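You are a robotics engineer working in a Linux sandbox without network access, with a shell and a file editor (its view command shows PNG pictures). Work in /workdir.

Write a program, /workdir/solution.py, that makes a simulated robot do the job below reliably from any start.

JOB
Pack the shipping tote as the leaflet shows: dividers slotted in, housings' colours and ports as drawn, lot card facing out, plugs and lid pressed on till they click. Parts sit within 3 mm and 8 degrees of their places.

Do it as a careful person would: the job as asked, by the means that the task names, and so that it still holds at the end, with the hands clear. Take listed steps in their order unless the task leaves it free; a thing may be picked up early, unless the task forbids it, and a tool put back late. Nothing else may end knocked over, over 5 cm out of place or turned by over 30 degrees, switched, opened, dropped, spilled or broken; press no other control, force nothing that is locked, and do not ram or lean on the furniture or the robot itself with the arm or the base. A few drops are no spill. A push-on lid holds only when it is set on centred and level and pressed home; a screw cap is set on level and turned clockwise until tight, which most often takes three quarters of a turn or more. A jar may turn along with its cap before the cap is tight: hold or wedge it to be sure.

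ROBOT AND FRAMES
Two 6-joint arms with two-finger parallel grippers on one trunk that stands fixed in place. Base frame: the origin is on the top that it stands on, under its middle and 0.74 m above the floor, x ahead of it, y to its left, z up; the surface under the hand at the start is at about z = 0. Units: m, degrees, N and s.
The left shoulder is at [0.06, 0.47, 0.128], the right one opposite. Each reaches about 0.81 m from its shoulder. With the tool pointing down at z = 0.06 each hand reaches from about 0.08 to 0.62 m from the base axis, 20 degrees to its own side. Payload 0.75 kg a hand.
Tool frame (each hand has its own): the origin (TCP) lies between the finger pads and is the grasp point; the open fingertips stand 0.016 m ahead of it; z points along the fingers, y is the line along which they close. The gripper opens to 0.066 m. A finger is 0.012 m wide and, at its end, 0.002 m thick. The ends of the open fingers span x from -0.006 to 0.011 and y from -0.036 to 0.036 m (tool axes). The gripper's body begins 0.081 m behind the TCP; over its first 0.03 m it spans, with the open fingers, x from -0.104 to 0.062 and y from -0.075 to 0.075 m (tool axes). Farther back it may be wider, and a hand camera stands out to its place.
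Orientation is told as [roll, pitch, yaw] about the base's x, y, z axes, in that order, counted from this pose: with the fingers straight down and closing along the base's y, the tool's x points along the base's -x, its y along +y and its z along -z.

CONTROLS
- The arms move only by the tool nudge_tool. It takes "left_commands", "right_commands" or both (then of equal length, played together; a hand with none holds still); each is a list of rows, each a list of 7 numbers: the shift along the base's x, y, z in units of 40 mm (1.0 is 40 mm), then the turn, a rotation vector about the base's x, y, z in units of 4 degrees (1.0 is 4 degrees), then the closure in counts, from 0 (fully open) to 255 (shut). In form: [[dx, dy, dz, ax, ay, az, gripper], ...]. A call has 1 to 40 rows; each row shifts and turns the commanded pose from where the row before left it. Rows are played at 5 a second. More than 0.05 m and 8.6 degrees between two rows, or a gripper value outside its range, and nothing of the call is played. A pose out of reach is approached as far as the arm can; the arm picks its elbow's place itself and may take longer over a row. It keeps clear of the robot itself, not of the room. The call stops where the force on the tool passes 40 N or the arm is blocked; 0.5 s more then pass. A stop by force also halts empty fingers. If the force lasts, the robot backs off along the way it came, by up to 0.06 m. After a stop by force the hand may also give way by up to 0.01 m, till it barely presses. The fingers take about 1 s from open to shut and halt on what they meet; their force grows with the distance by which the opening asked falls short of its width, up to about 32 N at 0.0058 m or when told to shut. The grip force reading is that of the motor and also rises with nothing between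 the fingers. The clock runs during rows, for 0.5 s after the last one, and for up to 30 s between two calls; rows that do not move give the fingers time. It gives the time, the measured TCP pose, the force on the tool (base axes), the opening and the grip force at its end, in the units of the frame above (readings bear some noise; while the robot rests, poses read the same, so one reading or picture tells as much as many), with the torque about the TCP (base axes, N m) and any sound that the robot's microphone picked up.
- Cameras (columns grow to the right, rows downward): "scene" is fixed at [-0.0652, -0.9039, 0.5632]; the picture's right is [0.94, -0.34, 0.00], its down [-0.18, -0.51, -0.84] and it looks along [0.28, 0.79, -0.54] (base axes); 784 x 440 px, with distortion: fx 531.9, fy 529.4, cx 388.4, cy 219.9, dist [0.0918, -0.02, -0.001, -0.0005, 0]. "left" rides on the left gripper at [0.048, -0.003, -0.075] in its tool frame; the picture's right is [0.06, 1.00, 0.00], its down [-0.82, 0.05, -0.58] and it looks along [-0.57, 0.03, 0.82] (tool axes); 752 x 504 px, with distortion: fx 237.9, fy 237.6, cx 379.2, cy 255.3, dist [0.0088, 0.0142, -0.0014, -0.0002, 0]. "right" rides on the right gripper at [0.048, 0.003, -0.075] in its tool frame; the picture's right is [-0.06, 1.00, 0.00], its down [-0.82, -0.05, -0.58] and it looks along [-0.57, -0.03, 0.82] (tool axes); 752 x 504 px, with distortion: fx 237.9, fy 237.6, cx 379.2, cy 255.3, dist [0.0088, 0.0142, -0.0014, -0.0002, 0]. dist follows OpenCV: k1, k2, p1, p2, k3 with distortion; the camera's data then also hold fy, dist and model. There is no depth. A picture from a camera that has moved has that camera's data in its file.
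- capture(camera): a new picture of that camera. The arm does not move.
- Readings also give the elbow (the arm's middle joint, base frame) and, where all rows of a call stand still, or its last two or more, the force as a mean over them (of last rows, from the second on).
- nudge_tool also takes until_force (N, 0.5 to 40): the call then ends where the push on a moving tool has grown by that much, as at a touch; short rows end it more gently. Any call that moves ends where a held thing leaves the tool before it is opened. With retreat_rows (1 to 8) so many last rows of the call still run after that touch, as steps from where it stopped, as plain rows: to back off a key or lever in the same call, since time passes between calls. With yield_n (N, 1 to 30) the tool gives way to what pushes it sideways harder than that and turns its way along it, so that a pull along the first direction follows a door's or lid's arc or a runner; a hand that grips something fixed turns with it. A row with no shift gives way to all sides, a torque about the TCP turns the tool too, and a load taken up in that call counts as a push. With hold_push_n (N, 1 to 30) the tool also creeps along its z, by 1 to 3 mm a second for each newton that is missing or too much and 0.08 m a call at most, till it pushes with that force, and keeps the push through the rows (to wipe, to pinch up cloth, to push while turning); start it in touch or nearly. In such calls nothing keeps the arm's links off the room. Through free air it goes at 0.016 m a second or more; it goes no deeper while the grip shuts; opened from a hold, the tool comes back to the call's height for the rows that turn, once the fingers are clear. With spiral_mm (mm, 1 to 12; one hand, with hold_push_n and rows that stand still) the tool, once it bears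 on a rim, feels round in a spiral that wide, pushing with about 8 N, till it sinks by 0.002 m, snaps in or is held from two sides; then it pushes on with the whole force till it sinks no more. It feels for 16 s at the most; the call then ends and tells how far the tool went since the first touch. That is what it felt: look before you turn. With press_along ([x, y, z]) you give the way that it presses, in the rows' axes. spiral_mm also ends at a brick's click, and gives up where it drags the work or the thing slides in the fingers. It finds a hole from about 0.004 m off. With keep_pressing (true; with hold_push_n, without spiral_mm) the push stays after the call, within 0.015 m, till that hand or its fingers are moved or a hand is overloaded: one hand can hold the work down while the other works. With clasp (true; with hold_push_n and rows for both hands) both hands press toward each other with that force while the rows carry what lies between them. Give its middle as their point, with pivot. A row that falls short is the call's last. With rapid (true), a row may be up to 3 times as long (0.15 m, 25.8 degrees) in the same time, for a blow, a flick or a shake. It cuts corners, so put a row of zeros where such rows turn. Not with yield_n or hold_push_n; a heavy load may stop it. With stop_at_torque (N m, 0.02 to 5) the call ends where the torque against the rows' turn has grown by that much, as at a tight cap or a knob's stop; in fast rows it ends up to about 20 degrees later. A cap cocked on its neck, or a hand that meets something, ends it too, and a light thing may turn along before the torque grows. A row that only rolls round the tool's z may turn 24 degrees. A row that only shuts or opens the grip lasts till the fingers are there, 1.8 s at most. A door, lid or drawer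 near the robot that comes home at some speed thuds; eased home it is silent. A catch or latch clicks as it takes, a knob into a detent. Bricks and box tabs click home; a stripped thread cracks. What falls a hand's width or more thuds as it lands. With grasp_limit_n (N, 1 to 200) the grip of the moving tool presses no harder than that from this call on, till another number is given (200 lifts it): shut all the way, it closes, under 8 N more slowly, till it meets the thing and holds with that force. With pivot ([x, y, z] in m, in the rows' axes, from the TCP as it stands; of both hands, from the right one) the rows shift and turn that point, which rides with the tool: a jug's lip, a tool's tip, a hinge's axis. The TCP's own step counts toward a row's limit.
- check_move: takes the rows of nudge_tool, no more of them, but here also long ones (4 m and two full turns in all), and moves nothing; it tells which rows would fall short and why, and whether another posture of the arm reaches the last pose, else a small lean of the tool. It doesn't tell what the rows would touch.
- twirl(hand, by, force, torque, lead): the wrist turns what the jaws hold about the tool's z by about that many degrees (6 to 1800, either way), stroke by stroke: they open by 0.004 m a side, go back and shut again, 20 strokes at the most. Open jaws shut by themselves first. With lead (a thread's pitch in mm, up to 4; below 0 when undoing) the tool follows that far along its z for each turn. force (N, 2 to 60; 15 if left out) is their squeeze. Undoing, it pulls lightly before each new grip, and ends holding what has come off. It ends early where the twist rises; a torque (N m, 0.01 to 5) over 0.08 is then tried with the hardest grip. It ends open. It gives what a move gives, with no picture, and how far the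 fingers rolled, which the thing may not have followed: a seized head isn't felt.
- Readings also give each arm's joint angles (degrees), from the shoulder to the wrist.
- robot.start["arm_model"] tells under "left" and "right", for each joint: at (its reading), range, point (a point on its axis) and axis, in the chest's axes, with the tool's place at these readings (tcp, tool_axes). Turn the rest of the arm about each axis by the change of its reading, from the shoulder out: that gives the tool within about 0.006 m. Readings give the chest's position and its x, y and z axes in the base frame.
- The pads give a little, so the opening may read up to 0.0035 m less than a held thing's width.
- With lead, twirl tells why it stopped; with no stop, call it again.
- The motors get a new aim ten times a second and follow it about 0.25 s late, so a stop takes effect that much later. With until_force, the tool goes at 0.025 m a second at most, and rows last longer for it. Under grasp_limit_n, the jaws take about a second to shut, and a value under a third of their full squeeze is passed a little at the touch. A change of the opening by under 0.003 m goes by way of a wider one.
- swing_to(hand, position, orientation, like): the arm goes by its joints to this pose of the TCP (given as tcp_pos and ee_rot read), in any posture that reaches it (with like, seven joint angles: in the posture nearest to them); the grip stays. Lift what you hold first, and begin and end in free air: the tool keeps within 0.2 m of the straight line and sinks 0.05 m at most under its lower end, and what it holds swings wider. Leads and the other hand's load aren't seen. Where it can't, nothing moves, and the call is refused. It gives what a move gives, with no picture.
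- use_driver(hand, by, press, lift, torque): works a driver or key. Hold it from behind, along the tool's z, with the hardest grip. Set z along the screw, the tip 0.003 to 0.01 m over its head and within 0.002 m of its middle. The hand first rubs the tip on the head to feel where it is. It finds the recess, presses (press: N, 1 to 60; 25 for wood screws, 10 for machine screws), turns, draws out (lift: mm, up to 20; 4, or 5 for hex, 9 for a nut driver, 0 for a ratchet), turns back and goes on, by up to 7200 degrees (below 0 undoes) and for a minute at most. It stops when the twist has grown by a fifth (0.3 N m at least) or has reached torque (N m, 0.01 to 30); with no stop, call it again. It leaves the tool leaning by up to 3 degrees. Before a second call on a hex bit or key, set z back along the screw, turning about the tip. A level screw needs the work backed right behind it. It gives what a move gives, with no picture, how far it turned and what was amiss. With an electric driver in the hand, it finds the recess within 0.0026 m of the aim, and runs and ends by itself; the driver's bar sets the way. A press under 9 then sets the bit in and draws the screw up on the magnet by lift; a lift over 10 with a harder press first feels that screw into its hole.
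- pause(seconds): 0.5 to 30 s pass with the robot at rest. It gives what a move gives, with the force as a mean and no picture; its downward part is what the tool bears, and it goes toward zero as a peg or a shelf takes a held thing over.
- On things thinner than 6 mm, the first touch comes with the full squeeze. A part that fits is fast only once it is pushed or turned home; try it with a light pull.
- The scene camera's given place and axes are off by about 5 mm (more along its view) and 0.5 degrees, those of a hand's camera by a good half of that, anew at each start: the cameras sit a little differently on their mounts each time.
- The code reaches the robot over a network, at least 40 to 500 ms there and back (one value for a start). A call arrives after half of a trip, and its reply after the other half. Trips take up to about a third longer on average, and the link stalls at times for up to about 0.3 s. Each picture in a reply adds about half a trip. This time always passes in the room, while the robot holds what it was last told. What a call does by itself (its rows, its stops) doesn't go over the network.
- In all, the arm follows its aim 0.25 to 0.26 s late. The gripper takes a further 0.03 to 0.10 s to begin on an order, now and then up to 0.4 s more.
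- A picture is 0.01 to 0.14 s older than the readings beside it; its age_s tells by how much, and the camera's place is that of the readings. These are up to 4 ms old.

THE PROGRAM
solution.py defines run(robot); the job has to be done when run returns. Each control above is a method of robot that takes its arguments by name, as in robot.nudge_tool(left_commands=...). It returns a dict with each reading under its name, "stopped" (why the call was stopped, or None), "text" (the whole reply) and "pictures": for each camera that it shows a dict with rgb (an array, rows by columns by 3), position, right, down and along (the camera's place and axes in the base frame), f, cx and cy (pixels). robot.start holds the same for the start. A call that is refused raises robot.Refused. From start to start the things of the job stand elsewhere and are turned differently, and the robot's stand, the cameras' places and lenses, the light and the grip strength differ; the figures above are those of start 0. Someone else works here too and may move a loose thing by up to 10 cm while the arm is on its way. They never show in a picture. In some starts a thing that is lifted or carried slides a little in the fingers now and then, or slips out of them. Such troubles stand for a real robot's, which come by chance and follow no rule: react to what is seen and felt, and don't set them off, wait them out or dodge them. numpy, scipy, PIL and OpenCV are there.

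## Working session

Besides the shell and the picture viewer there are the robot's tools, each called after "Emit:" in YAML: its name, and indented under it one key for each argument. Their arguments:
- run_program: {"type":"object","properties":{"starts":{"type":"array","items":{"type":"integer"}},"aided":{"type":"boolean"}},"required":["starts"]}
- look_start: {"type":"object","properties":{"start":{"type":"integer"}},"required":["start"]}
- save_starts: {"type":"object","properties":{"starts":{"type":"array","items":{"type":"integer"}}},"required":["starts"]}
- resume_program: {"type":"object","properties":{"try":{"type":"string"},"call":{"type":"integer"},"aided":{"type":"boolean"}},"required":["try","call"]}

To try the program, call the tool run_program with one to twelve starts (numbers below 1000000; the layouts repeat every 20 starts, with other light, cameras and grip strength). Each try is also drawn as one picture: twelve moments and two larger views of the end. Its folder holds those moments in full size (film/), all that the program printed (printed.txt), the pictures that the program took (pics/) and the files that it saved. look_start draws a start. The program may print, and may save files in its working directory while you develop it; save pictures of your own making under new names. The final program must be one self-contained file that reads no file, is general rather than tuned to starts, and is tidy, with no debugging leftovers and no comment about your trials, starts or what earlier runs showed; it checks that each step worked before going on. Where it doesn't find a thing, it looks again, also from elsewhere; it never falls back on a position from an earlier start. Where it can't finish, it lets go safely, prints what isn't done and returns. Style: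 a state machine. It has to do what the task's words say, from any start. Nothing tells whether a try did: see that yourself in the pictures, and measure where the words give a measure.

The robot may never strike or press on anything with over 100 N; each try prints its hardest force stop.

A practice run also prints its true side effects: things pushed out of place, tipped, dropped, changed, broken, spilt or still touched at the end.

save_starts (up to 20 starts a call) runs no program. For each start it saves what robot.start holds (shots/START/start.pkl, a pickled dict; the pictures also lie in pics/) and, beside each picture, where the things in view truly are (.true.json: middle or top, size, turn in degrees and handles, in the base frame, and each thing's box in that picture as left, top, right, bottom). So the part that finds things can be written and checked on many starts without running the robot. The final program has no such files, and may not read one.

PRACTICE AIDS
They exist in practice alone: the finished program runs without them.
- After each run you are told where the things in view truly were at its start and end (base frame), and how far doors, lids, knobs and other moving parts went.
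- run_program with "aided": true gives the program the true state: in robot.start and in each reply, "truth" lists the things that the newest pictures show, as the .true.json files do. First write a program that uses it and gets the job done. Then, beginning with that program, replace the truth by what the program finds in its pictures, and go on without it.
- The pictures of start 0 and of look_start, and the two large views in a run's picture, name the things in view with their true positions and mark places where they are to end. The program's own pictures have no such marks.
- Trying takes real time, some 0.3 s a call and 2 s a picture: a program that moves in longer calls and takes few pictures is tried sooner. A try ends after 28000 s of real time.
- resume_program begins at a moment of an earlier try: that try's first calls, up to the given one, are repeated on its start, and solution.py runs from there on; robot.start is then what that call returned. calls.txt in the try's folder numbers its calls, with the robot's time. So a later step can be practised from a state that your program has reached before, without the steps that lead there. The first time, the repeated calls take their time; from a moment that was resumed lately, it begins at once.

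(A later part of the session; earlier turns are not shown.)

```bash
cd /workdir && cat > near <<'P'
#!/usr/bin/env python3
# near run from to [radius]: log with the truth of things near the acting hand at 'from'
import sys,re;sys.path.insert(0,'/workdir/dev')
from rp import *
run,a,b=sys.argv[1],int(sys.argv[2]),int(sys.argv[3]);R=float(sys.argv[4]) if len(sys.argv)>4 else .035;L=recs(run);last=''
k=a
while L[k][0]=='capture':k-=1
hand=[x for x in L[k][1] if 'commands' in x][0].split('_')[0];P=np.array(L[k][2][hand+'_tcp_pos'])
P=min((np.array(t['centre']) for t in L[k][2]['truth'] if t['name']!='shipping tote'),key=lambda c:np.linalg.norm(c-P))
logs={}
for l in open(f'/workdir/runs/{run}/log.txt'):
    w=l.split()
    if w and w[0].isdigit() and (w[1]!='tote' or 'FAIL' in l): logs.setdefault(int(w[0]),[]).append(' '.join(w[1:]))
for n in range(a,b+1):
    t=' | '.join('%s %s y%d t%d'%(t['name'][:4],np.rint(np.array(t['centre'])*1e3).astype(int),t['yaw'],t['tilt']) for t in L[n][2].get('truth',[]) if np.linalg.norm((t['centre']-P)[:2])<R and 'divider' not in t['name'] or t['name']=='shipping tote')
    s='; '.join(logs.get(n,[])).replace("'press_along': [0, 0, -1]",'').replace('hold_push_n','push')
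    if s or t!=last: print(n,re.sub(r' +',' ',s[:100]+(' ## '+t if t!=last else '')).replace('[ ','[').replace(' ]',']'))
    last=t
P
chmod +x near; ./near 021_start10 426 435; ./near 021_start12 419 426
```

```text
426 at [-1.1 0.7 6.3 -0.2 0.2 -0.] F [-2.2 -4.3 -0.6] w12.2 ## ship [253 67 25] y-68 t0 | valv [291 83 15] y-68 t0 | port [285 92 40] y161 t2
427 at [-2.1 1.7 4.9 0.1 0.4 -0.] F [0.4 0.5 0.5] w12.2 ## ship [253 67 25] y-68 t0 | valv [291 83 15] y-68 t0 | port [286 93 39] y162 t2
428 at [-1.7 1.1 3. -0.2 0.1 -0.] F [-0.1 -1.8 1.9] w12.2 ## ship [253 67 25] y-68 t0 | valv [291 82 15] y-68 t1 | port [285 93 37] y162 t4
429 TEXT ['heard: snap']; at [-4.7 4.8 -3.7 0.7 1.1 -0.1] F [-1. -3.4 17.2] w12.2 {'push': 15, } ## ship [253 67 25] y-68 t0 | valv [292 84 15] y-68 t0 | port [287 96 30] y162 t1
430 at [-10.9 9.2 1.4 1.9 2.5 0.1] F [-1.6 -3. -1.6] w12.2; SEAT True {'feel': False} ## ship [256 73 25] y-68 t0 | valv [294 92 19] y-68 t2 | port [289 103 35] y162 t3
431  ## ship [256 73 25] y-68 t0 | valv [293 93 18] y-69 t5 | port [289 103 34] y162 t5
434 packed 0.51 21 [-4.1 1.5 2.5 -1. -2.5 -0.1] FAIL
419 at [1.2 0.6 4.6 -0.6 -1.2 -0.] F [1. -0.8 0.3] w12.3 ## ship [150 35 25] y-98 t0 | valv [117 -37 15] y-98 t0 | port [118 -28 38] y-127 t2
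420 at [1.8 0.6 3.2 -0.6 -1.3 -0.] F [-0.2 -0.7 4.8] w12.1 ## ship [150 35 25] y-98 t0 | valv [117 -37 15] y-98 t0 | port [118 -28 36] y-127 t2
421 TEXT ['heard: snap']; at [-4.8 0.6 -2.6 -0.5 -0.1 -0.] F [0.7 3.7 9.6] w12.3 {'push': 15, } ## ship [150 35 25] y-98 t0 | valv [117 -38 15] y-97 t0 | port [119 -24 32] y-126 t11
422 at [-4.8 0.6 -3. -0.5 0. -0.] F [0.7 0.1 6.2] w12.3; SEAT True {'feel': False} ## ship [150 35 25] y-98 t0 | valv [117 -38 15] y-97 t0 | port [119 -24 31] y-126 t11
423  ## ship [150 35 25] y-98 t0 | valv [117 -38 15] y-97 t0 | port [119 -24 31] y-126 t8
426 packed 0.98 42 [0.5 0.5 2. -0.8 -4.2 0.1]; CHECK True [0.5 0.5 2. -0.8 -4.2 0.1]; CHOOSE t=737 plu
```

```bash
cd /workdir && for r in runs/*/; do if [ -f $r/log.txt ] && ! grep -q "def _drop\|DROPS" $r/solution.py; then grep -H "PRINT.*slipped" $r/log.txt | sed 's#runs/##; s#//log.txt##; s/ slipped out of the fingers//; s/PRINT//'; fi; done | tr '\n' ';'; echo; cat dev/drop.py dev/c1.py; sed -n 75,226p src/60_recognition.py
```

```text
015_start2:319  insert: the long divider;015_start3:600  recover: the long divider;016_start1:319  insert: the short divider;016_start2: 57  pick: the long divider;016_start2:144  insert: the short divider;018_start0: 63  insert: the long divider;018_start0:119  insert: the short divider;018_start1: 60  insert: the long divider;018_start2: 60  insert: the long divider;018_start2:114  insert: the short divider;018_start2:182  insert: the short divider;018_start4: 68  insert: the long divider;018_start4:123  insert: the short divider;018_start6: 64  insert: the long divider;019_start0: 63  insert: the long divider;019_start0:125  insert: the short divider;019_start0:194  insert: the short divider;019_start1: 62  insert: the long divider;019_start1:227  leave: the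 long divider;019_start2: 60  insert: the long divider;019_start2:127  insert: the short divider;019_start3: 67  insert: the long divider;019_start4: 62  insert: the long divider;019_start4:120  insert: the short divider;019_start4:176  hand_over: the short divider;019_start4:316  insert: the lot card;019_start4:317  leave: the lot card;019_start6: 63  insert: the long divider;019_start6:129  insert: the short divider;021_start10:316  pick: the orange housing;021_start11:327  recover: the orange housing;021_start12:881  set_down: the plug;021_start15:198  pick: the purple housing;021_start15:785  insert: the lid;021_start16:375  recover: the purple housing;
import random as _rnd
DROP=dict(left=0)
def _arm_drop(s,r,part,leg):
    R=G.setdefault('rng',_rnd.Random(int(G['r'].start['pictures']['left']['rgb'].sum())))
    p=G['p']
    if r and p.place not in G.setdefault('dropped',set()) and any(k in part.shape.name for k in WHICH):
        G['dropped'].add(p.place)
        if R.random()<PROB: G['drop']=(leg.arm,R.uniform(*SPAN))
hook(Handler,'pick',_arm_drop)
_pl=Arm._play
def _play2(s,aims,**k):
    d=G.get('drop')
    if d and d[0] is s and s.held and len(aims)>3:
        G['drop']=None;n=max(int(len(aims)*d[1]),1);h=s.held
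        _pl(s,aims[:n]);s.held=None;s.asked_opening=min(h.width+0.006,WIDEST)
        _pl(s,(list(aims)+[aims[-1]]*3)[n:n+3]);s.held=h;log('NOTE drop %.1f'%d[1]);s.asked_opening=0
        return _pl(s,[s.aim]*2)
    return _pl(s,aims,**k)
Arm._play=_play2
WHICH=('divider','card');PROB=1;SPAN=(0.1,0.75);Packer.PATIENCE=6
STEPS=STEPS[:2]+STEPS[5:6]


def recognise(view, pixels, shapes, wood):
    """The thing that best explains a patch, if any does."""
    rough = [(view.overlap(pixels, guess.corners), guess)
             for shape in shapes for guess in guesses(view, pixels, shape, wood)]
    least = max(0.3, 0.7 * max(overlap for overlap, _ in rough))
    best, best_score = None, 1.1
    for guess in (guess for overlap, guess in rough if overlap > least):
        size = guess.shape.body.half[0] / MM
        fit = match(view, guess, on_table(guess.pose, 2 + size / 25, min(200 / size, 8)), wood)
        thing = faced([view], Thing(guess.shape, fit.pose))
        score = view.overlap(pixels, thing.corners) + 0.7 * fit.share + 0.08 * thing.upright
        score += 0.3 * (contrast(view, thing) or 0)
        if score > best_score:
            best, best_score = thing, score
    if best is not None and not best.upright and length(best.middle - view.eye) > 0.29:
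        best.unsure = True
    return best


def whole(view, pixels):
    """Whether a patch lies clear of the picture's border and of what covers it."""
    outline = cv2.convexHull(pixels.astype(np.int32))
    return bool(view.shows(outline + np.array(list(product((-2, 2), repeat=2))), 1).all())


def parts_in(view, shapes, wood):
    """Each patch of these shapes' colours: the shapes, its place and the thing, if it is one."""
    plates = [shape for shape in shapes if shape.colour & WHITE]
    groups = [([s], s.colour) for s in shapes if s not in plates] + [(plates, WHITE | GREEN)]
    for group, colour in groups:
        for pixels in view.blobs(colour, 25, closed=3) if group else ():
            middle = view.locate(pixels.mean(0), 0.015)[0]
            if in_workspace(middle):
                plain = length(middle - view.eye) < 0.5 and (LID in group or whole(view, pixels))
                yield group, middle, recognise(view, pixels, group, wood) if plain else None


class Silhouette:
    """A patch that a thing has to cover, and not to stick out of where it is in sight."""

    def __init__(self, view, pixels, colour, solids):
        self.view = view
        stretch = np.linalg.cholesky(np.linalg.inv(np.cov(pixels.T) + np.eye(2)))
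        self.ways = np.vstack([unit(compass(16)[:, :2] @ stretch.T), compass(12)[:, :2]]).T
        self.extent = (pixels @ self.ways).max(0)
        self.beyond = cv2.distanceTransform(view.free & (view.classes & colour == 0),
                                            cv2.DIST_L2, 5)
        grid = np.moveaxis(np.mgrid[:view.size[1]:3, :view.size[0]:3][::-1], 0, -1)
        rays = view.rays(grid).reshape(*grid.shape[:2], 3)
        self.free = np.ones(grid.shape[:2])
        for into, solid in solids:
            enter, leave = solid.crossing(apply(into, view.eye), rays @ into[:3, :3].T, 0)
            self.free = np.where((0 < enter) & (enter < leave), np.minimum(self.free, enter),
                                 self.free)

    def misses(self, points):
        """By how many pixels each set of points falls short of the patch, or sticks out."""
        pixels = self.view.project(points)
        index = np.moveaxis(pixels, -1, 0)[::-1]
        shown = length(points - self.view.eye) < map_coordinates(self.free, index / 3, order=0) + 0.003
        return np.hstack([np.maximum(self.extent - (pixels @ self.ways).max(1) - 0.5, 0),
                          0.7 * shown * map_coordinates(self.beyond, index, order=1)])


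def descended(misses, poses, scale, rounds):
    """Poses moved so that their misses are least, the best first, and what they miss by."""
    def softened(some):
        miss = misses(some.reshape(-1, 4, 4)).reshape(*some.shape[:2], -1)
        return miss / (1 + miss / 3) ** 0.5

    for _ in range(rounds):
        miss = softened(poses[:, None] @ motion(np.eye(7, 6) * scale))
        slopes = miss[:, :6] - miss[:, 6:]
        steps = [-np.linalg.solve(slopes @ slopes.transpose(0, 2, 1) + damping * np.eye(6),
                                  slopes @ miss[:, 6, :, None])[..., 0] * stride
                 for damping, stride in ((1e-3, 2), (1e-3, 1), (0.1, 1), (3, 1), (1, 0))]
        tried = np.stack([poses @ motion(step * scale) for step in steps], axis=1)
        costs = (softened(tried) ** 2).mean(-1)
        poses = tried[np.arange(len(poses)), costs.argmin(1)]
    return poses[np.argsort(costs.min(1))], np.sqrt(costs.min())


def posed(shape, sightings, solids):
    """The thing, lying anyhow, that makes these patches in these views; None if none does."""
    ways = [(view.eye, view.rays(pixels.mean(0))[0]) for view, pixels in sightings]
    across = [(eye, np.eye(3) - np.outer(way, way)) for eye, way in ways]
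    middle = np.linalg.solve(sum(a for _, a in across) + np.diag(UP),
                             sum(a @ eye for eye, a in across) + 0.02 * UP)
    outlines = [Silhouette(*sighting, shape.colour, nearby(solids, middle, 0.2))
                for sighting in sightings]
    near = nearby(solids, middle, length(shape.body.half) + 0.02)
    skin = np.vstack([solid.corners if isinstance(solid, Drum) else solid.skeleton(0.02)
                      for solid in shape.solids]) - shape.body.middle

    def misses(poses):
        points = skin @ poses[:, :3, :3].transpose(0, 2, 1) + poses[:, None, :3, 3]
        room = np.min([points[..., 2]] + [solid.distance(apply(into, points)) + MM
                                          for into, solid in near], axis=0)
        return np.hstack([outline.misses(points) for outline in outlines]
                         + [np.maximum(-room, 0) / MM])

    levers = np.sqrt(shape.body.half @ shape.body.half - shape.body.half ** 2)
    scale = 0.4 * MM / np.r_[1, 1, 1, levers]
    turns = Rotation.random(60, np.random.default_rng(0)).as_rotvec()
    poses, _ = descended(misses, shift(*middle) @ motion(np.c_[0 * turns, turns]), scale, 12)
    poses, miss = descended(misses, poses[:15], scale, 20)
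    thing = Thing(shape, poses[0] @ shift(*-shape.body.middle))
    return faced([view for view, _ in sightings], thing) if miss < 0.9 else None


def wood_in(view):
    """The wooden rack and board, as far as a picture shows them."""
    patches = list(view.blobs(WOOD, 60, opened=5))
    if not patches:
        return
    cell, corner = 0.004, np.array([-0.2, -0.8])
    cells = (view.locate(np.vstack(patches)[::2], WOOD_HEIGHT * 0.8)[:, :2] - corner) / cell
    ground = np.zeros((400, 400), np.uint8)
    ground[tuple(np.clip(np.rint(cells), 0, 399).astype(int).T)] = 1
    ground = cv2.morphologyEx(ground, cv2.MORPH_CLOSE, np.ones((9, 9), np.uint8))
    count, labels = cv2.connectedComponents(ground)
    for label in range(1, count):
        pose, long, wide = rectangle(np.argwhere(labels == label) * cell + corner)
        if 0.04 < wide and long < 0.2 and in_workspace(pose[:3, 3]):
            x, y = long / 2 / MM, wide / 2 / MM
            yield Thing(obstacle("wood", Block((-x, x), (-y, y), (0, WOOD_HEIGHT / MM))), pose)


def totes_in(view):
    """The places of grey patches that are about as large as the tote."""
    for pixels in view.blobs(NEUTRAL, 2500, opened=13, closed=3):
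        pose, long, wide = view.footprint(pixels, 0.04)
        if 0.14 < long < 0.36 and 0.09 < wide < 0.26 and in_workspace(pose[:3, 3]):
            yield from (pose, pose @ turn_z(np.pi / 2))


def holder_side(view, pose):
    """The tote's pose, turned so that its card holder is on the yellow; None if unclear."""
    top = patch((-33, 33), (-85, -71), (20, 20))
    poses = [pose, pose @ turn_z(np.pi)]
    shares = [view.share(apply(turned, top), YELLOW) for turned in poses]
    return poses[np.argmax(shares)] if max(shares) > 0.15 + min(shares) else None


def leaflet_in(view, near):
    guess = near @ LEAFLET_LEAN
    covariance = on_table(guess, 70, 5, 3, 0.5)
    start = view.search(LEAFLET.body, WHITE, guess, covariance, rim=0.02, rounds=9)
    fit = view.fit(LEAFLET.edges, guess, covariance, start=start)
    return Thing(LEAFLET, fit.pose) if fit.good(0.6, 60) else None
```

```bash
cd /workdir && head -22 src/10_geometry.py && grep -n "^def \|^[A-Z_]* = \|^[A-Z_, ]* = " src/10_geometry.py | tr '\n' ';' && python3 - <<'P'
from ed import *
sub('20','grips += [Grip(at, 28 * MM, -3 * MM,','grips += [Grip(at, 28 * MM, -4 * MM,')
sub('30','BLUE: (red < -0.17) & (blue > 0.2) & lit,','BLUE: (red < np.where(light > 0.8, -0.02, -0.17)) & (blue > 0.2) & lit,',
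'''    def _at(self, image, pixels):''','''    def without(self, colour):
        """The same view, with the broad patches of a colour marked as hidden."""
        cores = cv2.erode((self.classes & colour > 0).astype(np.uint8), np.ones((21, 21), np.uint8))
        view = copy(self)
        view.free = self.free & ~cv2.dilate(cores, np.ones((27, 27), np.uint8))
        return view

    def _at(self, image, pixels):''')
sub('70','''        starts = [None]
''','''        starts, bare = [None], view.without(BLUE)
''','starts = [view.search(TOTE.body','starts = [bare.search(TOTE.body','fit = max((view.fit(TOTE.edges','fit = max((bare.fit(TOTE.edges',
'''        """Tracks the tote, allowing for ever larger moves; tells if it was found."""
        return any(self.track_tote(arm, view, *allowance)
                   for allowance in ((0.1, 0.05, 0.7), (6, 3, 0.75), (40, 12, 0.85)))
''','''        """Tracks the tote, allowing for ever larger moves, and lastly for faint edges."""
        allowances = ((0.1, 0.05, 0.75), (6, 3, 0.8), (40, 12, 0.88), (0.1, 0.05, 0.58))
        return any(self.track_tote(arm, view, *allowance) for allowance in allowances)
''')
sub('80','''                + max(1 - finger_room / 0.005, 0) * 2 + max(1 - foot_room / 0.025, 0) * 6
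                + 4 * arm.mishaps_near(low))''','''                + max(1 - finger_room / 0.005, 0) * 2 + max(1 - finger_room / MM, 0) * 6
                + max(1 - foot_room / 0.025, 0) * 6 + 4 * arm.mishaps_near(low))''')
sub('85','''        for spot in [self.scene.tote[:2, 3]] + spots if known else spots:
            for arm, view in self.views_of(spot, (85, 75, 65, 55), distance=0.36):
''','''        for elevations, spot in product(((85, 75, 65, 55), (50, 40)),
                                        [self.scene.tote[:2, 3]] + spots if known else spots):
            for arm, view in self.views_of(spot, elevations, distance=0.36):
''')
cut('50','    def press(self','    def wipe(','''    def push(self, newtons, point, depth):
        """Bears straight down with a point of the tool, on what may give way by a depth."""
        torques = -newtons * jacobian(self.shoulder, backward(self.shoulder, self.tool), point)[2]
        lead = torques / self.STIFFNESS + np.sign(torques) * self.PLAY * np.eye(6)[1]
        pushing = self.dipped(self.q, depth) - self.SAG + lead
        self._play([*np.linspace(self.aim, pushing, 7)[1:], pushing])
        self._play(np.linspace(self.aim, self.q - self.SAG, 4)[1:])

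    def press(self, newtons, depth, **options):
        """Creeps down, for long enough to go so deep, until the tool pushes with this force."""
        rows = 6 + int(max(depth, 0) / 0.0024)
        self._play([self.aim] * rows, hold_push_n=newtons, press_along=[0, 0, -1], **options)
        self.aim = self.q - self.SAG
        self.ease(max(self.force[2] - 2, 0))

''')
sub('50','''    def follow(self, postures, speed=0.2):
        """Moves freely through postures, given as the joints are to read."""
        slack = np.clip((self.aim + self.SAG - self.q) / self.PLAY, -1, 1)
''','''    def follow(self, postures, speed=0.2, relaxed=False):
        """Moves freely through postures, given as the joints are to read."""
        slack = np.where(relaxed, 0, self.slack)
''','''        slack[stuck] = np.clip((self.aim + self.SAG - self.q) / self.PLAY, -1, 1)[stuck]
        self.aim = self.q - self.SAG + slack * self.PLAY
''','''        self.aim = self.q - self.SAG + np.where(stuck, self.slack, slack) * self.PLAY
''','''    @property
    def lost_load(self):''','''    @property
    def slack(self):
        return np.clip((self.aim + self.SAG - self.q) / self.PLAY, -1, 1)

    @property
    def lost_load(self):''','self.follow([self.dipped(self.q, depth)], 0.02)','self.follow([self.dipped(self.q, depth)], 0.02, relaxed=np.arange(6) != 1)')
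sub('88','''    A divider passes the rim turned by its skew, which gives both its ends room.
''','''    A divider passes the rim turned by its skew, which gives both its ends room. A housing
    goes in with a lean away from the wall, which gives the finger room.
''','''    skew: float = 0.0

''','''    skew: float = 0.0
    lean: float = 0.0

    def target(self, tote):
        return tote @ self.pose @ turn_x(self.lean)

''','''    *([Place(shape, shift(x, y, 0.004), 0.005, 6) for x in POCKETS] for shape, y in ROWS.items()),
    [Place(PLUG, shift(x + PORT_X, y, 0.02), 0.006, 15, True)
''','''    *([Place(shape, shift(x, y, 0.004), 0.005, 4, lean=3 * DEG * np.sign(y)) for x in POCKETS]
      for shape, y in ROWS.items()),
    [Place(PLUG, shift(x + PORT_X, y, 0.02), 0.006, 13, True)
''','0.007, 25, True)','0.007, 22, True)')
cut('88','    def opening(','    def take(','''    def opening(self, pose, width, part=None):
        """As wide as there is room for at a pose, up to 8 mm on either side of a part."""
        near = nearby(self.scene.obstacles(but=part), pose[:3, 3], 0.15)
        room = clearance(apply(pose, finger_points(width)), near)
        return min(width + 2 * np.clip(room, 3 * MM, 8 * MM), WIDEST)

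''')
sub('88','self.opening(part, part.pose @ leg.grasp, leg.grip))','self.opening(part.pose @ leg.grasp, leg.grip.width, part))',
'''        if not self.planner.travel(arm, raised(part.pose @ leg.grasp, HOVER)):
            arm.mishaps.append(arm.posture(part.pose @ leg.grasp))
            raise Trouble(f"there is no way to the {part.shape.name}")
''','''        self.hover(arm, part.pose @ leg.grasp)
''','''    def reach(self, part, leg):''','''    def hover(self, arm, pose, height=HOVER):
        if not self.planner.travel(arm, raised(pose, height)):
            arm.mishaps.append(arm.posture(pose))
            raise Trouble(f"there is no way for the {arm.name} hand")

    def reach(self, part, leg):''',
'''        if not self.planner.travel(arm, raised(leg.target @ inverse(arm.held.pose), HOVER)):
            raise Trouble("there is no way to a free place")
''','''        self.hover(arm, leg.target @ inverse(arm.held.pose))
''','''        self.scene.remember(arm.held.within(arm.tool))
        self.release(arm, 0.016)''','''        part = arm.held.within(arm.tool)
        self.release(arm)
        self.scene.remember(part)''','''                arm.dip(6 * MM)
        self.release(arm, 0.006)

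    def release(self, arm, wider):
        arm.held = None
        arm.grip(min(arm.opening + wider, WIDEST))
''','''                arm.dip(6 * MM)
        self.release(arm)

    def release(self, arm):
        arm.held = None
        arm.grip(self.opening(arm.tool, arm.opening))
''')
P
```

```text
"""Packs the shipping tote as its leaflet shows.

The arms' readings are off by millimetres and degrees, so every part is measured
with the hand cameras by fitting a model of its edges, and the arms calibrate
themselves on the tote. A state machine (Packer) then takes the leaflet's steps
in their order: find the part, pick it, line it up, set it in, check it.
Lengths are in metres and angles in radians; poses are 4 x 4 matrices.
"""
from dataclasses import dataclass, replace
from enum import Enum, auto
from itertools import chain, islice, product

import cv2
import numpy as np
from scipy.ndimage import map_coordinates
from scipy.spatial.transform import Rotation

MM = 0.001
DEG = np.pi / 180


# ------------------------------------------------------------------ geometry
18:MM = 0.001;19:DEG = np.pi / 180;24:def frame(rotation=np.eye(3), origin=(0, 0, 0)):;30:def shift(x=0.0, y=0.0, z=0.0):;34:def turn_x(angle):;39:def turn_y(angle):;44:def turn_z(angle):;49:def inverse(pose):;53:def apply(pose, points):;57:def motion(steps):;66:def as_step(pose):;70:def difference(goal, pose):;75:def adjoint(pose):;82:def spread(mm, degrees):;87:def length(vectors):;91:def unit(vectors):;95:def wrap(angle):;99:def heading(pose):;103:def standing(x, y, yaw=0.0, z=0.0):;107:def raised(pose, height):;111:def turned_about(pose, point, rotation_vector):;117:UPPER_ARM, FOREARM, HAND, ELBOW_OFFSET = 0.30585, 0.3, 0.1997, 11.227 * DEG;118:DOWNWARD = turn_y(np.pi);121:def links(shoulder, q):;132:def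 forward(shoulder, q):;136:def jacobian(shoulder, q, point=(0, 0, 0)):;144:def backward(shoulder, pose):;
```

```bash
cd /workdir && python3 - <<'P'
from ed import *
sub('10','from dataclasses import','from copy import copy\nfrom dataclasses import')
sub('88','lean=3 * DEG','lean=2.5 * DEG')
sub('80','''    slides: bool = False

''','''    slides: bool = False

    @property
    def wants_only_a_push(self):
        return (self.final and self.shape in (PLUG, LID) and self.source[2, 2] > 0.98
                and length((self.target - self.source)[:3, 3] * (2, 2, 1)) < 7 * MM)

''')
sub('88','''        leg.arm.move(raised(leg.arm.tool, HOVER), 0.08)
        return True
''','''        if not leg.wants_only_a_push:
            leg.arm.move(raised(leg.arm.tool, HOVER), 0.08)
        return True
''','''        return next(thing for thing in self.scene.packed
                    if thing.shape in ROWS and thing.distance(place.pose[:3, 3]) < 0)
''','''        return self.scene.filled[place.carrier]
''')
cut('88','    def carrier(self','    def pass_rim(','''    def sight(self, arm, viewers, place):
        """Measures the tote and the held part in the same pictures; tells if the tote is seen."""
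        seen = []
        for viewer in viewers:
            view = self.scene.look(viewer)
            hidden = viewer is arm and place.shape is LID
            seen.append((len(viewers) == 1 if hidden else self.scene.follow_tote(viewer, view),
                         self.measure_held(arm, viewer, view)))
            if place.carrier:
                self.measure_packed(view, self.scene.filled[place.carrier],
                                    (0.7, 0.7, 0.2), (0.3, 0.3, 1))
        tote_seen, part_seen = np.any(seen, axis=0)
        if not part_seen:
            arm.grip(0)
        return tote_seen

    def goal(self, leg, place):
        """The tool's pose when the held part is seated."""
        target = place.target(self.scene.tote)
        if place.carrier:
            housing = self.scene.filled[place.carrier].within(self.scene.tote)
            target[:2, 3] = apply(housing.pose, (PORT_X, 0, 0.022))[:2]
        target = nearest_alike(place.shape, target, leg.target)
        if length(difference(target, leg.target)[:3]) > 0.02:
            raise Trouble("the tote has moved")
        return target @ inverse(leg.arm.held.pose)

    def insert(self, leg, place):
        """Lines the held part up over its place, seats it and lets go."""
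        arm, viewers = leg.arm, [leg.arm]
        if leg.wants_only_a_push:
            if self.snap(arm, place, 2 * MM, feel=True):
                return self.release(arm)
            arm.move(raised(arm.tool, HOVER), 0.08)
        self.hover(arm, self.goal(leg, place), HOVER + 0.01)
        if place.shape.colour & (WHITE | BLUE) and self.observe(arm, leg.target):
            viewers.insert(0, self.scene.other(arm))
        for attempt in range(4):
            if not self.sight(arm, viewers, place):
                arm.mishaps.append(arm.q)
                raise Trouble("the tote is not where it was")
            lift = place.entry + (0.016 if place.skew else 0.007)
            arm.move(raised(self.goal(leg, place), lift), 0.06)
            if self.sight(arm, viewers, place) or attempt:
                if place.skew:
                    self.pass_rim(arm, raised(self.goal(leg, place), place.entry), place.skew)
                    self.sight(arm, viewers, place)
                if self.seat(arm, self.goal(leg, place), place, feel=attempt > 1):
                    return self.release(arm)
            arm.move(raised(self.goal(leg, place), HOVER), 0.06)
        raise Trouble(f"the {place.shape.name} does not go in")

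''')
cut('88','    def seat(self','    def unburden(','''    def seat(self, arm, goal, place, feel):
        """Dips the part into its place, feeling round if asked to; tells if it is home."""
        foot, clicks = arm.held.pose[:3, 3], arm.clicks

        def height():
            return -arm.miss(goal, foot)[2]

        def home():
            return height() < 0.4 * place.entry

        def entered():
            return height() < place.entry - 2.5 * MM

        def blocked():
            return arm.touches if place.skew or place.clicks else arm.force[2] > 6

        self.scene.calibration.tote_touched()
        arm.settle(arm.undipped(raised(goal, place.entry), 3.5 * MM), foot, twist=0.5 * DEG)
        for _ in range(3):
            if not (entered() or blocked()):
                arm.dip(min(height() - place.entry + 3.5 * MM, 6 * MM))
        if place.clicks:
            return arm.clicks > clicks or self.snap(arm, place, height(), feel)
        if place.lean and (entered() or not blocked()):
            arm.push(place.push, foot, height())
        elif entered() and not (place.skew and blocked()):
            arm.press(place.push, height())
        if feel and not (place.skew or home()):
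            arm.press(6, height(), spiral_mm=3)
        return home()

    @staticmethod
    def snap(arm, place, depth, feel):
        """Pushes a part down, if need be harder or feeling round; tells if it clicked."""
        clicks = arm.clicks
        for newtons in (place.push, place.push + 8):
            if arm.clicks == clicks:
                arm.push(newtons, arm.held.pose[:3, 3], depth)
        if feel and arm.clicks == clicks:
            arm.press(place.push + 2, depth, spiral_mm=3)
        return arm.clicks > clicks

''')
sub('88','''    lean: float = 0.0

''','''    lean: float = 0.0
    carrier: "Place" = None

''','goes in with a lean away from the wall, which gives the finger room.','goes in with a lean away from the wall, which gives the finger room; it is a plug\'s carrier.')
cut('88','POCKETS = ','def squared(','''PURPLE_ROW, ORANGE_ROW = (
    [Place(shape, shift(x, side * 0.033, 0.004), 0.005, 4, lean=side * 2.5 * DEG)
     for x in (-0.076, 0.0, 0.076)] for shape, side in ((PURPLE_HOUSING, 1), (ORANGE_HOUSING, -1)))
STEPS = (
    [Place(LONG_DIVIDER, shift(z=0.009), 0.032, 6, skew=14 * DEG)],
    [Place(SHORT_DIVIDER, standing(x, 0, 90 * DEG, 0.009), 0.032, 6, skew=22 * DEG)
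     for x in (-0.038, 0.038)],
    PURPLE_ROW,
    ORANGE_ROW,
    [Place(PLUG, carrier.pose @ shift(PORT_X, 0, 0.016), 0.006, 13, clicks=True, carrier=carrier)
     for carrier in PURPLE_ROW + ORANGE_ROW],
    [Place(CARD, shift(0, -0.0802, 0.008), 0.012, 4)],
    [Place(LID, shift(z=0.043), 0.007, 22, clicks=True)],
)


''')
sub('88','''        screens += [solid for arm in self.scene.arms if arm.held
                    for solid in arm.held.within(arm.tool).solids]
''','''        others = [arm.held.within(arm.tool) for arm in self.scene.arms if arm.held]
        others += filter(self.scene.in_tote, self.scene.loose)
        screens += [solid for other in others for solid in other.solids]
''')
sub('70','''        self.loose, self.wood, self.packed = [], [], []
        self.leads = []
''','''        self.loose, self.wood, self.leads = [], [], []
        self.filled = {}
''','''    def other(self, arm):''','''    @property
    def packed(self):
        return list(self.filled.values())

    def in_tote(self, thing):
        return Thing(TOTE, self.tote).distance(thing.middle) < 0.02

    def other(self, arm):''')
sub('90','''    CHECK = auto()
''','''    CHECK = auto()
    INSPECT = auto()
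''','''        self.prepared = False
        self.filled = {}
        self.part = self.place = self.leg = self.trouble = None
''','''        self.prepared = self.inspected = False
        self.part = self.place = self.leg = None
''','''        missing = [place.shape.name for step in STEPS for place in step if place not in self.filled]
''','''        missing = [place.shape.name for place in chain(*STEPS) if place not in self.scene.filled]
''','''    def choose(self):
        """Takes the easiest part and place of the first step that is not done."""
        steps = [[place for place in step if place not in self.filled] for step in STEPS]
        places = next((step for step in steps if step), None)
        if places is None or self.attempts >= self.PATIENCE:
            return State.LEAVE
        shape = places[0].shape
''','''    def due(self):
        """The empty places of the first step that is not done."""
        steps = ([place for place in step if place not in self.scene.filled] for step in STEPS)
        return next(filter(None, steps), [])

    def choose(self):
        """Takes the easiest part and place of those that are due."""
        places = self.due()
        if not places or self.attempts >= self.PATIENCE:
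            return State.LEAVE
        shape = places[0].shape
        if shape is LID and not self.inspected:
            return State.INSPECT
''','''            in_tote = Thing(TOTE, self.scene.tote).distance(part.middle) < 0.02
            for place in places:
                leg = self.planner.onto(part, picks, self.scene.tote @ place.pose)
                options.append(((not in_tote, leg.cost if leg else np.inf), part, picks, place))
''','''            for place in places:
                leg = self.planner.onto(part, picks, place.target(self.scene.tote))
                ease = (not leg.wants_only_a_push, leg.cost) if leg else (True, np.inf)
                options.append(((not self.scene.in_tote(part), *ease), part, picks, place))
''','self.planner.plan(self.part, picks, self.scene.tote @ self.place.pose)','self.planner.plan(self.part, picks, self.target)',
'self.planner.drag(self.part, self.scene.tote @ self.place.pose)','self.planner.drag(self.part, self.target)',
'''        leg = (self.planner.plan(self.part, [self.hold()], self.scene.tote @ self.place.pose)
''','''        leg = (self.place in self.due() and self.planner.plan(self.part, [self.hold()], self.target)
''','''    def prepare(self):''','''    @property
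    def target(self):
        return self.place.target(self.scene.tote)

    def prepare(self):''')
cut('90','    def sits(self','    def recover(','''    def sits(self, place, view):
        """Whether a picture shows a part in its place, and the card with its print outward."""
        thing, room = Thing(place.shape, place.pose), (4 if place.carrier else 2.7) * MM
        if not self.handler.measure_packed(view, thing):
            return False
        off = thing.corners - Thing(place.shape, place.pose).corners
        if length(off.mean(0)) > room or length(off).max() > 1.5 * room:
            return False
        self.scene.filled[place] = thing
        return place.shape is not CARD or (contrast(view, thing.within(self.scene.tote)) or 0) > 0.1

    def verify(self, places, views=()):
        """Looks at packed parts, if need be from all sides; seeks those that are not in place."""
        doubtful = list(places)
        for place in places:
            spot = apply(self.scene.tote, place.pose[:3, 3])
            views = chain(views, self.surveyor.views_round(spot))
            while place in doubtful and (sight := next(views, None)):
                if self.scene.follow_tote(*sight):
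                    doubtful = [other for other in doubtful if not self.sits(other, sight[1])]
            views = ()
        for place in doubtful:
            if place.carrier not in doubtful:
                print(f"The {place.shape.name} is not in its place.")
                del self.scene.filled[place]
                self.surveyor.examine_tote(place.shape)
        return not doubtful

    def check(self):
        arm, place = self.leg.arm, self.place
        self.scene.filled[place] = Thing(place.shape, place.pose)
        arm.grip(WIDEST)
        places = [place] + [place.carrier] * bool(place.carrier)
        if self.verify(places, [(arm, self.scene.look(arm))]) and len(self.scene.filled) > self.most:
            self.most, self.attempts = len(self.scene.filled), 0
        return State.CHOOSE

    def inspect(self):
        """Looks over all that is packed, before the lid hides it."""
        self.inspected = self.verify(list(self.scene.filled))
        return State.CHOOSE

''')
sub('90','        self.attempts = 0\n\n    def run','        self.attempts = self.most = 0\n\n    def run',
'''                self.surveyor.examine_tote(thing.shape)
        return State.CARRY if any(arm.held for arm in self.scene.arms) else State.CHOOSE
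''','''                self.surveyor.examine_tote(thing.shape)
        if not any(arm.held for arm in self.scene.arms):
            return State.CHOOSE
        if self.place.carrier in self.scene.filled:
            self.verify([self.place.carrier])
        return State.CARRY
''')
sub('85','''        for arm in self.nearer_first(spot):
            poses = [viewpoint((*spot[:2], 0), azimuth + turn, elevation * DEG, distance)
                     for elevation in elevations for azimuth in (0, bearing(arm, spot))]
            if self.planner.view_from(arm, poses):
                yield arm, self.scene.look(arm)
''','''        for arm in sorted(self.nearer_first(spot), key=lambda arm: bool(arm.held)):
            poses = [viewpoint((*spot[:2], 0), azimuth + turn, elevation * DEG, distance)
                     for elevation in elevations for azimuth in (0, bearing(arm, spot))]
            if self.planner.view_from(arm, poses):
                yield arm, self.scene.look(arm)

    def views_round(self, spot):
        yield from self.views_of(spot, distance=0.22)
        yield from self.views_of(spot, (60, 50, 68), distance=0.22)
        yield from self.views_of(spot, (40, 30), distance=0.3)
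''','''from each hand that can get one, the nearer arm's first."""''','''from each hand that can get one, the free or nearer one first."""''')
sub('/workdir/dev/x4.py',"hook(Packer,'sits',lambda s,r,pl,t:log('CHECK',r,difference(t.pose,pl.pose)*U))","hook(Packer,'verify',lambda s,r,pl,*a:log('CHECK',r,len(pl)));hook(Packer,'sits',lambda s,r,pl,v:r or log('   notsits',pl.shape.name,pl.pose[:2,3]*1e3))",
"p.scene.tote@p.place.pose,p.leg.target)","p.target,p.leg.target)","def _play(s,r,aims,**k):","def _play(s,r,aims,**k):\n    if _sy._getframe(2).f_code.co_name=='push': k='push'")
P
python3 build.py dev/wrap.py dev/x4.py && python3 -c "import solution" && grep -n "self.filled\|\.packed\.\(app\|rem\)" src/*.py
```

```text
src/70_scene.py:30:        self.filled = {}
src/70_scene.py:39:        return list(self.filled.values())
```

Emit:
run_program:
  starts: [12,14]
  aided: true

```text
start 12: the program ran to its end; ended at 4016 s after 1997 calls; force stops 0; side effects: none; picture: runs/022_start12/film.png
truly, at the start (base frame, m): shipping tote middle [0.151, 0.034, 0.025], turned -98.0 degrees; long divider middle [0.333, 0.272, 0.021], turned -120.0 degrees; short divider middle [0.304, 0.289, 0.021], turned -120.0 degrees; short divider middle [0.275, 0.306, 0.021], turned -120.0 degrees; lot card middle [0.245, 0.323, 0.025], turned -120.0 degrees; valve housing middle [0.195, -0.315, 0.011], turned -45.0 degrees; valve housing middle [0.614, -0.333, 0.011], turned 130.0 degrees; valve housing middle [0.467, -0.102, 0.011], turned -10.0 degrees; valve housing middle [0.47, 0.056, 0.011], turned -40.0 degrees; valve housing middle [0.316, -0.115, 0.011], turned -7.0 degrees; valve housing middle [0.302, -0.196, 0.011], turned 148.0 degrees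; port plug middle [0.439, -0.183, 0.011], turned -71.0 degrees; port plug middle [0.361, -0.256, 0.011], turned -91.0 degrees; port plug middle [0.505, -0.323, 0.011], turned -131.0 degrees; port plug middle [0.18, -0.14, 0.011], turned 156.0 degrees; port plug middle [0.21, -0.242, 0.011], turned -159.0 degrees
truly, at the end (base frame, m): shipping tote middle [0.206, 0.028, 0.025], turned -91.0 degrees; long divider middle [0.215, 0.028, 0.025], turned -91.0 degrees; short divider middle [0.214, -0.01, 0.025], turned -1.0 degrees; short divider middle [0.215, 0.066, 0.025], turned -1.0 degrees; lot card middle [0.136, 0.029, 0.028], turned 89.0 degrees; valve housing middle [0.248, 0.028, 0.015], turned -91.0 degrees; valve housing middle [0.249, 0.103, 0.015], turned -91.0 degrees; valve housing middle [0.246, -0.048, 0.015], turned -91.0 degrees; valve housing middle [0.183, 0.105, 0.015], turned -91.0 degrees; valve housing middle [0.181, -0.048, 0.015], turned -91.0 degrees; valve housing middle [0.182, 0.029, 0.015], turned -91.0 degrees; port plug middle [0.249, 0.116, 0.031], turned -8.0 degrees; port plug middle [0.181, -0.035, 0.031], turned -38.0 degrees; port plug middle [0.183, 0.118, 0.031], turned -72.0 degrees; port plug middle [0.248, 0.041, 0.031], turned 158.0 degrees; port plug middle [0.182, 0.042, 0.031], turned -120.0 degrees
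The lot card is not in its place.
The lot card is not in its place.
The lot card is not in its place.
The lot card is not in its place.
The lot card is not in its place.
The lot card is not in its place.
The lot card is not in its place.
Not done: lot card, lid

start 14: the program ran to its end; ended at 1076 s after 610 calls; force stops 0; side effects: none; picture: runs/022_start14/film.png
truly, at the start (base frame, m): shipping tote middle [0.196, 0.002, 0.025], turned -168.0 degrees; long divider middle [0.302, 0.264, 0.021], turned -95.0 degrees; short divider middle [0.268, 0.267, 0.021], turned -95.0 degrees; short divider middle [0.234, 0.271, 0.021], turned -95.0 degrees; lot card middle [0.2, 0.274, 0.025], turned -95.0 degrees; valve housing middle [0.263, -0.174, 0.011], turned 109.0 degrees; valve housing middle [0.363, -0.557, 0.011], turned 166.0 degrees; valve housing middle [0.376, -0.136, 0.011], turned -176.0 degrees; valve housing middle [0.023, -0.244, 0.011], turned 55.0 degrees; valve housing middle [0.422, -0.309, 0.011], turned 64.0 degrees; valve housing middle [0.469, -0.417, 0.011], turned 1.0 degrees; port plug middle [0.434, -0.215, 0.011], turned -41.0 degrees; port plug middle [0.312, -0.284, 0.011], turned 114.0 degrees; port plug middle [0.41, -0.072, 0.011], turned 71.0 degrees; port plug middle [0.363, -0.049, 0.011], turned -147.0 degrees; port plug middle [0.192, -0.146, 0.011], turned 25.0 degrees
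truly, at the end (base frame, m): shipping tote middle [0.195, 0.003, 0.025], turned -168.0 degrees; lot card middle [0.18, 0.073, 0.028], turned -168.0 degrees; tote lid middle [0.196, -0.005, 0.057], turned 12.0 degrees; plug holder middle [0.308, -0.43, 0.007], turned -90.0 degrees; divider holder middle [0.25, 0.269, 0.008], turned -95.0 degrees; cloth tray middle [0.268, -0.833, 0.011], turned -90.0 degrees; green pane cloth middle [0.375, -0.832, 0.012], its own corners [[0.308, -0.699, 0.005], [0.289, -0.961, 0.005], [0.459, -0.961, 0.005], [0.45, -0.705, 0.005]], 43% lying open
The tote is packed.
```

```bash
cd /workdir && ./ev 022_start12 022_start14 | cut -c1-1500; ./st 'purporanpluglid(' 022_start12 022_start14 | cut -c1-120
```

```text
== 022_start12
 longL shorL shorL purpR purpR | 226 purpR c2.6 l15: s248 S ok oranR oranR oranL plugR plugR plugR plugR plugR plugR | 518 lotL c3.3 l15: h!533 S p!550 p!553 [553 The lot card is not in its place.] EX562- BAD562 EX664- EX678- EX692- EX694- EX708- EX722- EX728+ | 728 lotL c21.9 l15: m!730 EX840- EX854- EX856- EX866- EX880- EX882- EX897- EX911- EX923- EX937- EX939- EX945- EX954- EX956- EX970- EX976- EX983- EX994- EX1008- EX1016- EX1024+ EX1032- <1032 noplan> | 1070 lotR c4.6 l0: m!1072 | 1186 lotR c6.4 l0: m!1191 | 1309 lotR c7.6 l0: h!1327 S p!1343 p!1345 p!1347 p!1350 [1350 The lot card is not in its place.] EX1359+ BAD1359 | 1359 lotL c2.3 l0: | 1370 lotR c2.0 l15: m!1373 | 1493 lotR c1.8 l15: m!1495 EX1640- EX1648+ | 1648 lotL c2.6 l15: h!1662 S p!1689 p!1692 [1692 The lot card is not in its place.] EX1701+ BAD1701 | 1703 lotL c3.2 l15: h!1717 s1728 h!1733 s1739 h!1744 S p!1774 p!1777 [1777 The lot card is not in its place.] EX1786+ BAD1786 | 1788 lotL c1.3 l0: h!1803 s1808 h!1813 s1818 h!1823 S p!1851 p!1854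 [1854 The lot card is not in its place.] EX1863+ BAD1863 | 1865 lotL c1.9 l0: h!1880 s1886 h!1891 S p!1915 p!1918 [1918 The lot card is not in its place.] EX1927+ BAD1927 | 1929 lotL c1.9 l0: h!1947 s1952 h!1957 S p!1984 p!1987 [1987 The lot card is not in its place.] EX1996+ BAD1996 [1997 Not done: lot card, lid]
== 022_start14
 longL shorL shorL purpR purpR | 204 purpR c0.8 l3: s223 S ok oranR oranR | 288 oranR c2.3 l15: s312 S ok plugR plugR plugR plugR plugR plugR | 503 lotL c0.5 l0: h!521 S ok p!548 ok | 565 lid(L c0.1 l0: m!567 lid(L [610 The tote is packed.]
12:195 l3 T 10 -1.0,0.7,5.3/1 -0.9,1.1,4.1/5 0.1,0.7,0.7/4 -0.3,0.6,0.6/15P
12:222 l3 T 10 -2.2,-1.5,9.6/0 -1.5,0.2,4.1/0 -0.6,1.2,0.5/0 -0.3,1.3,0.0/7P
12:248 l15 F 8 -0.6,1.7,7.6/-0 0.1,2.9,4.2/5 -0.2,2.9,4.1/6 -0.5,2.9,4.1/14P
12:260 l15 T 8 -0.9,0.1,7.3/-3 -1.8,0.6,8.1/0 -0.8,1.0,0.8/-1 -1.8,0.8,0.1/5P
12:287 l3 T 10 0.5,-0.0,4.5/-1 -0.6,0.1,4.1/4 -0.5,0.1,2.2/-1 -0.3,0.3,0.8/8P
12:308 l3 T 5 -0.6,-0.3,9.5/0 -0.1,-0.0,4.7/-0 1.1,0.1,1.5/1 1.0,0.0,0.6/11P
12:334 l15 T 7 1.0,0.2,7.5/-0 -0.1,0.2,3.4/0 -0.7,0.1,1.3/0 -0.6,0.2,0.7/8P
12:359 l0 T 6 -0.4,0.7,9.7/-0 -0.5,1.2,6.2/2 -0.4,1.1,4.9/5 0.1,1.0,-0.5/19P
12:387 l0 T 10 -0.8,0.0,10.8/-0 0.1,0.0,5.9/1 -0.0,0.1,4.2/4 -0.0,-0.4,-1.1/20P
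12:410 l0 T 8 -1.4,1.0,9.7/0 -1.3,2.1,7.9/2 -1.1,1.0,3.8/5 -0.4,1.0,-1.0/18P
12:438 l0 T 9 -0.8,-0.4,6.6/0 -1.0,-0.5,5.8/2 -1.7,-0.4,4.6/3 -1.1,-0.6,-0.9/20P
12:464 l15 T 9 -1.8,0.9,9.5/0 -0.9,0.8,6.1/2 -1.1,0.8,4.2/5 0.3,0.3,-1.1/18P
12:487 l15 T 5 -1.2,1.4,10.3/0 -1.0,1.0,7.4/2 -1.2,1.0,4.0/6 0.8,1.0,-0.2/20P
14:174 l3 T 7 -0.8,-0.6,7.3/0 -0.5,-0.5,3.8/-0 -0.1,0.4,0.6/1 -0.1,0.4,0.5/7P
14:200 l3 T 9 0.2,-0.8,8.0/-2 -0.3,-1.2,5.5/-0 -0.1,0.5,1.0/1 -0.2,0.2,0.7/12P
14:223 l3 F 8 0.3,0.1,4.5/-1 0.8,0.9,6.4/-2 -0.1,-0.5,7.9/-2 -1.2,-2.2,7.9/0
14:236 l3 T 9 -0.0,-1.0,7.7/-2 -0.5,-1.6,7.3/-0 -1.0,-0.6,1.4/1 -1.1,-0.1,0.2/8P
14:261 l3 T 8 -0.3,-0.1,4.6/0 -0.4,-0.3,2.9/-1 -0.2,-0.3,1.1/0 -0.3,0.4,0.0/12P
14:284 l3 T 7 0.8,-0.0,6.8/0 0.7,0.5,3.4/2 0.7,0.5,0.1/0 0.8,0.5,-0.2/9P
14:312 l15 F 9 0.0,0.4,7.6/-2 -0.8,-1.8,7.8/-2 -1.2,-1.5,5.0/-1 -0.7,-1.9,4.2/5
14:321 l15 T 5 -0.7,-1.0,9.9/0 -0.0,-0.3,4.4/-0 0.6,0.1,1.5/0 0.7,0.6,0.3/8P
14:350 l0 T 10 -0.6,1.4,8.3/-1 -0.9,0.8,6.5/1 -0.7,0.9,4.4/4 -0.9,1.1,-0.9/18P
14:371 l0 T 6 0.6,-0.5,6.7/0 0.8,-0.1,4.3/3 0.4,0.0,2.6/7 0.5,0.4,-1.1/17P
14:396 l0 T 7 -1.2,-0.5,8.2/0 -1.0,-0.4,6.3/3 -1.2,-0.4,3.7/7 -0.8,0.3,-0.4/21P
14:423 l0 T 9 0.3,0.9,8.2/-1 0.1,0.3,6.0/3 -0.2,-0.1,5.0/5 -0.4,-0.1,-0.4/20P
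14:444 l0 T 4 -0.9,-1.0,10.2/1 0.0,0.0,5.0/4 0.5,0.6,-0.8/18P
14:464 l15 T 5 0.6,0.7,9.9/2 0.6,1.2,6.3/2 0.5,1.0,4.1/5 0.7,1.5,-0.7/17P
14:590 l0 T 7 -0.8,-0.6,4.9/-0 -0.8,-0.6,4.7/0 -0.2,-1.2,3.1/-1 0.1,-0.6,-0.1/26P
```

```bash
cd /workdir && ./lg 022_start12 518 562 110 | grep -v " at \[" | head -40; rm -f v/m.png; python3 - <<'P'
import sys;sys.path.insert(0,'dev')
from rp import *
run='022_start12';L=recs(run);ns=[n for n in range(531,563) if L[n][0]=='capture'];print(ns)
m,p=state(run,562,keep=ns);ims=[]
for n in ns:
    v=m.VIEWS[n];t=m.Thing(m.CARD,p.scene.tote@m.STEPS[5][0].pose);ims.append(zoom(m,v,[t],250,25))
mont(ims,6,'v/m.png',1,[str(n) for n in ns])
P
```

```text
518 tote left FAIL 0.52 14
518 remember lot (242,323,25 y-120) 
518 remember lid(587,383,7 y127) 
518 CHOOSE t=901 lot (242,323,25 y-120) [ 0. -80.2] left cost 3.3 lean 15 
520 measure left 1.00 20 [-0.8 -1.8 -0.1 0.5 -0.1 0.4] 
522 measure left 1.00 29 [ 0.1 0.5 0. -0.2 0.1 -0.3] 
526 grip 1.3
530 tote right 0.81 203 [-0.8 -0.1 -0.2 0. 0. 0.1]
530 held right 1.00 24 [-0.8 -0.6 1.2 -0.3 -0.5 0.6] 
531 tote left FAIL 0.75 135
531 tote left FAIL 0.75 136
531 tote left FAIL 0.75 136
531 tote left 0.75 135 [-1.2 0.4 -0.2 -0.1 0.1 -0.1]
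531 held left 0.90 69 [ 0. 0.3 0. 0. 0. -0.6] 
533 tote right 0.79 195 [ 0.6 -0.2 -0.4 0. -0.1 0.1]
533 held right 0.00 0 [0. 0. 0. 0. 0. 0.] FAIL
534 tote left 0.83 130 [ 1.1 0.1 0.7 -0.1 -0.2 0. ]
534 held left 0.90 75 [ 0. 0. 0. -0. 0. -0.2] 
539 SEAT True {'feel': False}
543 tote left 0.84 248 [ 1.7 1.6 -0.2 -0. 0. 0.7]
543 packed 1.00 21 [ 0.6 0.3 0.5 -0.5 0.4 -0.1] 
543 notsits lot card [ 0. -80.2]
546 tote left 0.79 264 [ 0.3 -0.3 0. 0. 0. -0.2]
546 packed 0.97 33 [0.3 0.8 0.5 0.5 0.3 0.8] 
546 notsits lot card [ 0. -80.2]
548 tote left 0.82 287 [ 0.3 0.2 0.3 0. -0. 0. ]
548 packed 0.94 31 [0.3 0.9 0.5 0.4 0.2 1.2] 
548 notsits lot card [ 0. -80.2]
550 tote left 0.92 413 [ 0.4 0.2 1.1 0.1 -0.1 -0. ]
550 packed 0.00 0 [-0.3 1.2 -0.2 -0.8 -0.1 1.4] FAIL
550 notsits lot card [ 0. -80.2]
553 tote right 0.87 311 [-0.8 0.6 0.2 0. 0. -0. ]
553 packed 0.00 0 [0. 0. 0. 0. 0. 0.] FAIL
553 notsits lot card [ 0. -80.2]
553 PRINT The lot card is not in its place.
556 tote left 0.88 302 [-0. -0.3 -0. -0. 0. 0. ]
559 tote right 0.88 146 [-0.1 -0.4 -0. -0. 0. 0.1]
562 tote left 0.87 325 [ 0.6 -0.2 0.4 -0. -0.1 -0.1]
562 EXAMINE [162.1 35.9 0. ] False
562 CHECK False 1
[531, 533, 534, 543, 546, 548, 550, 553, 556, 559, 562]
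```

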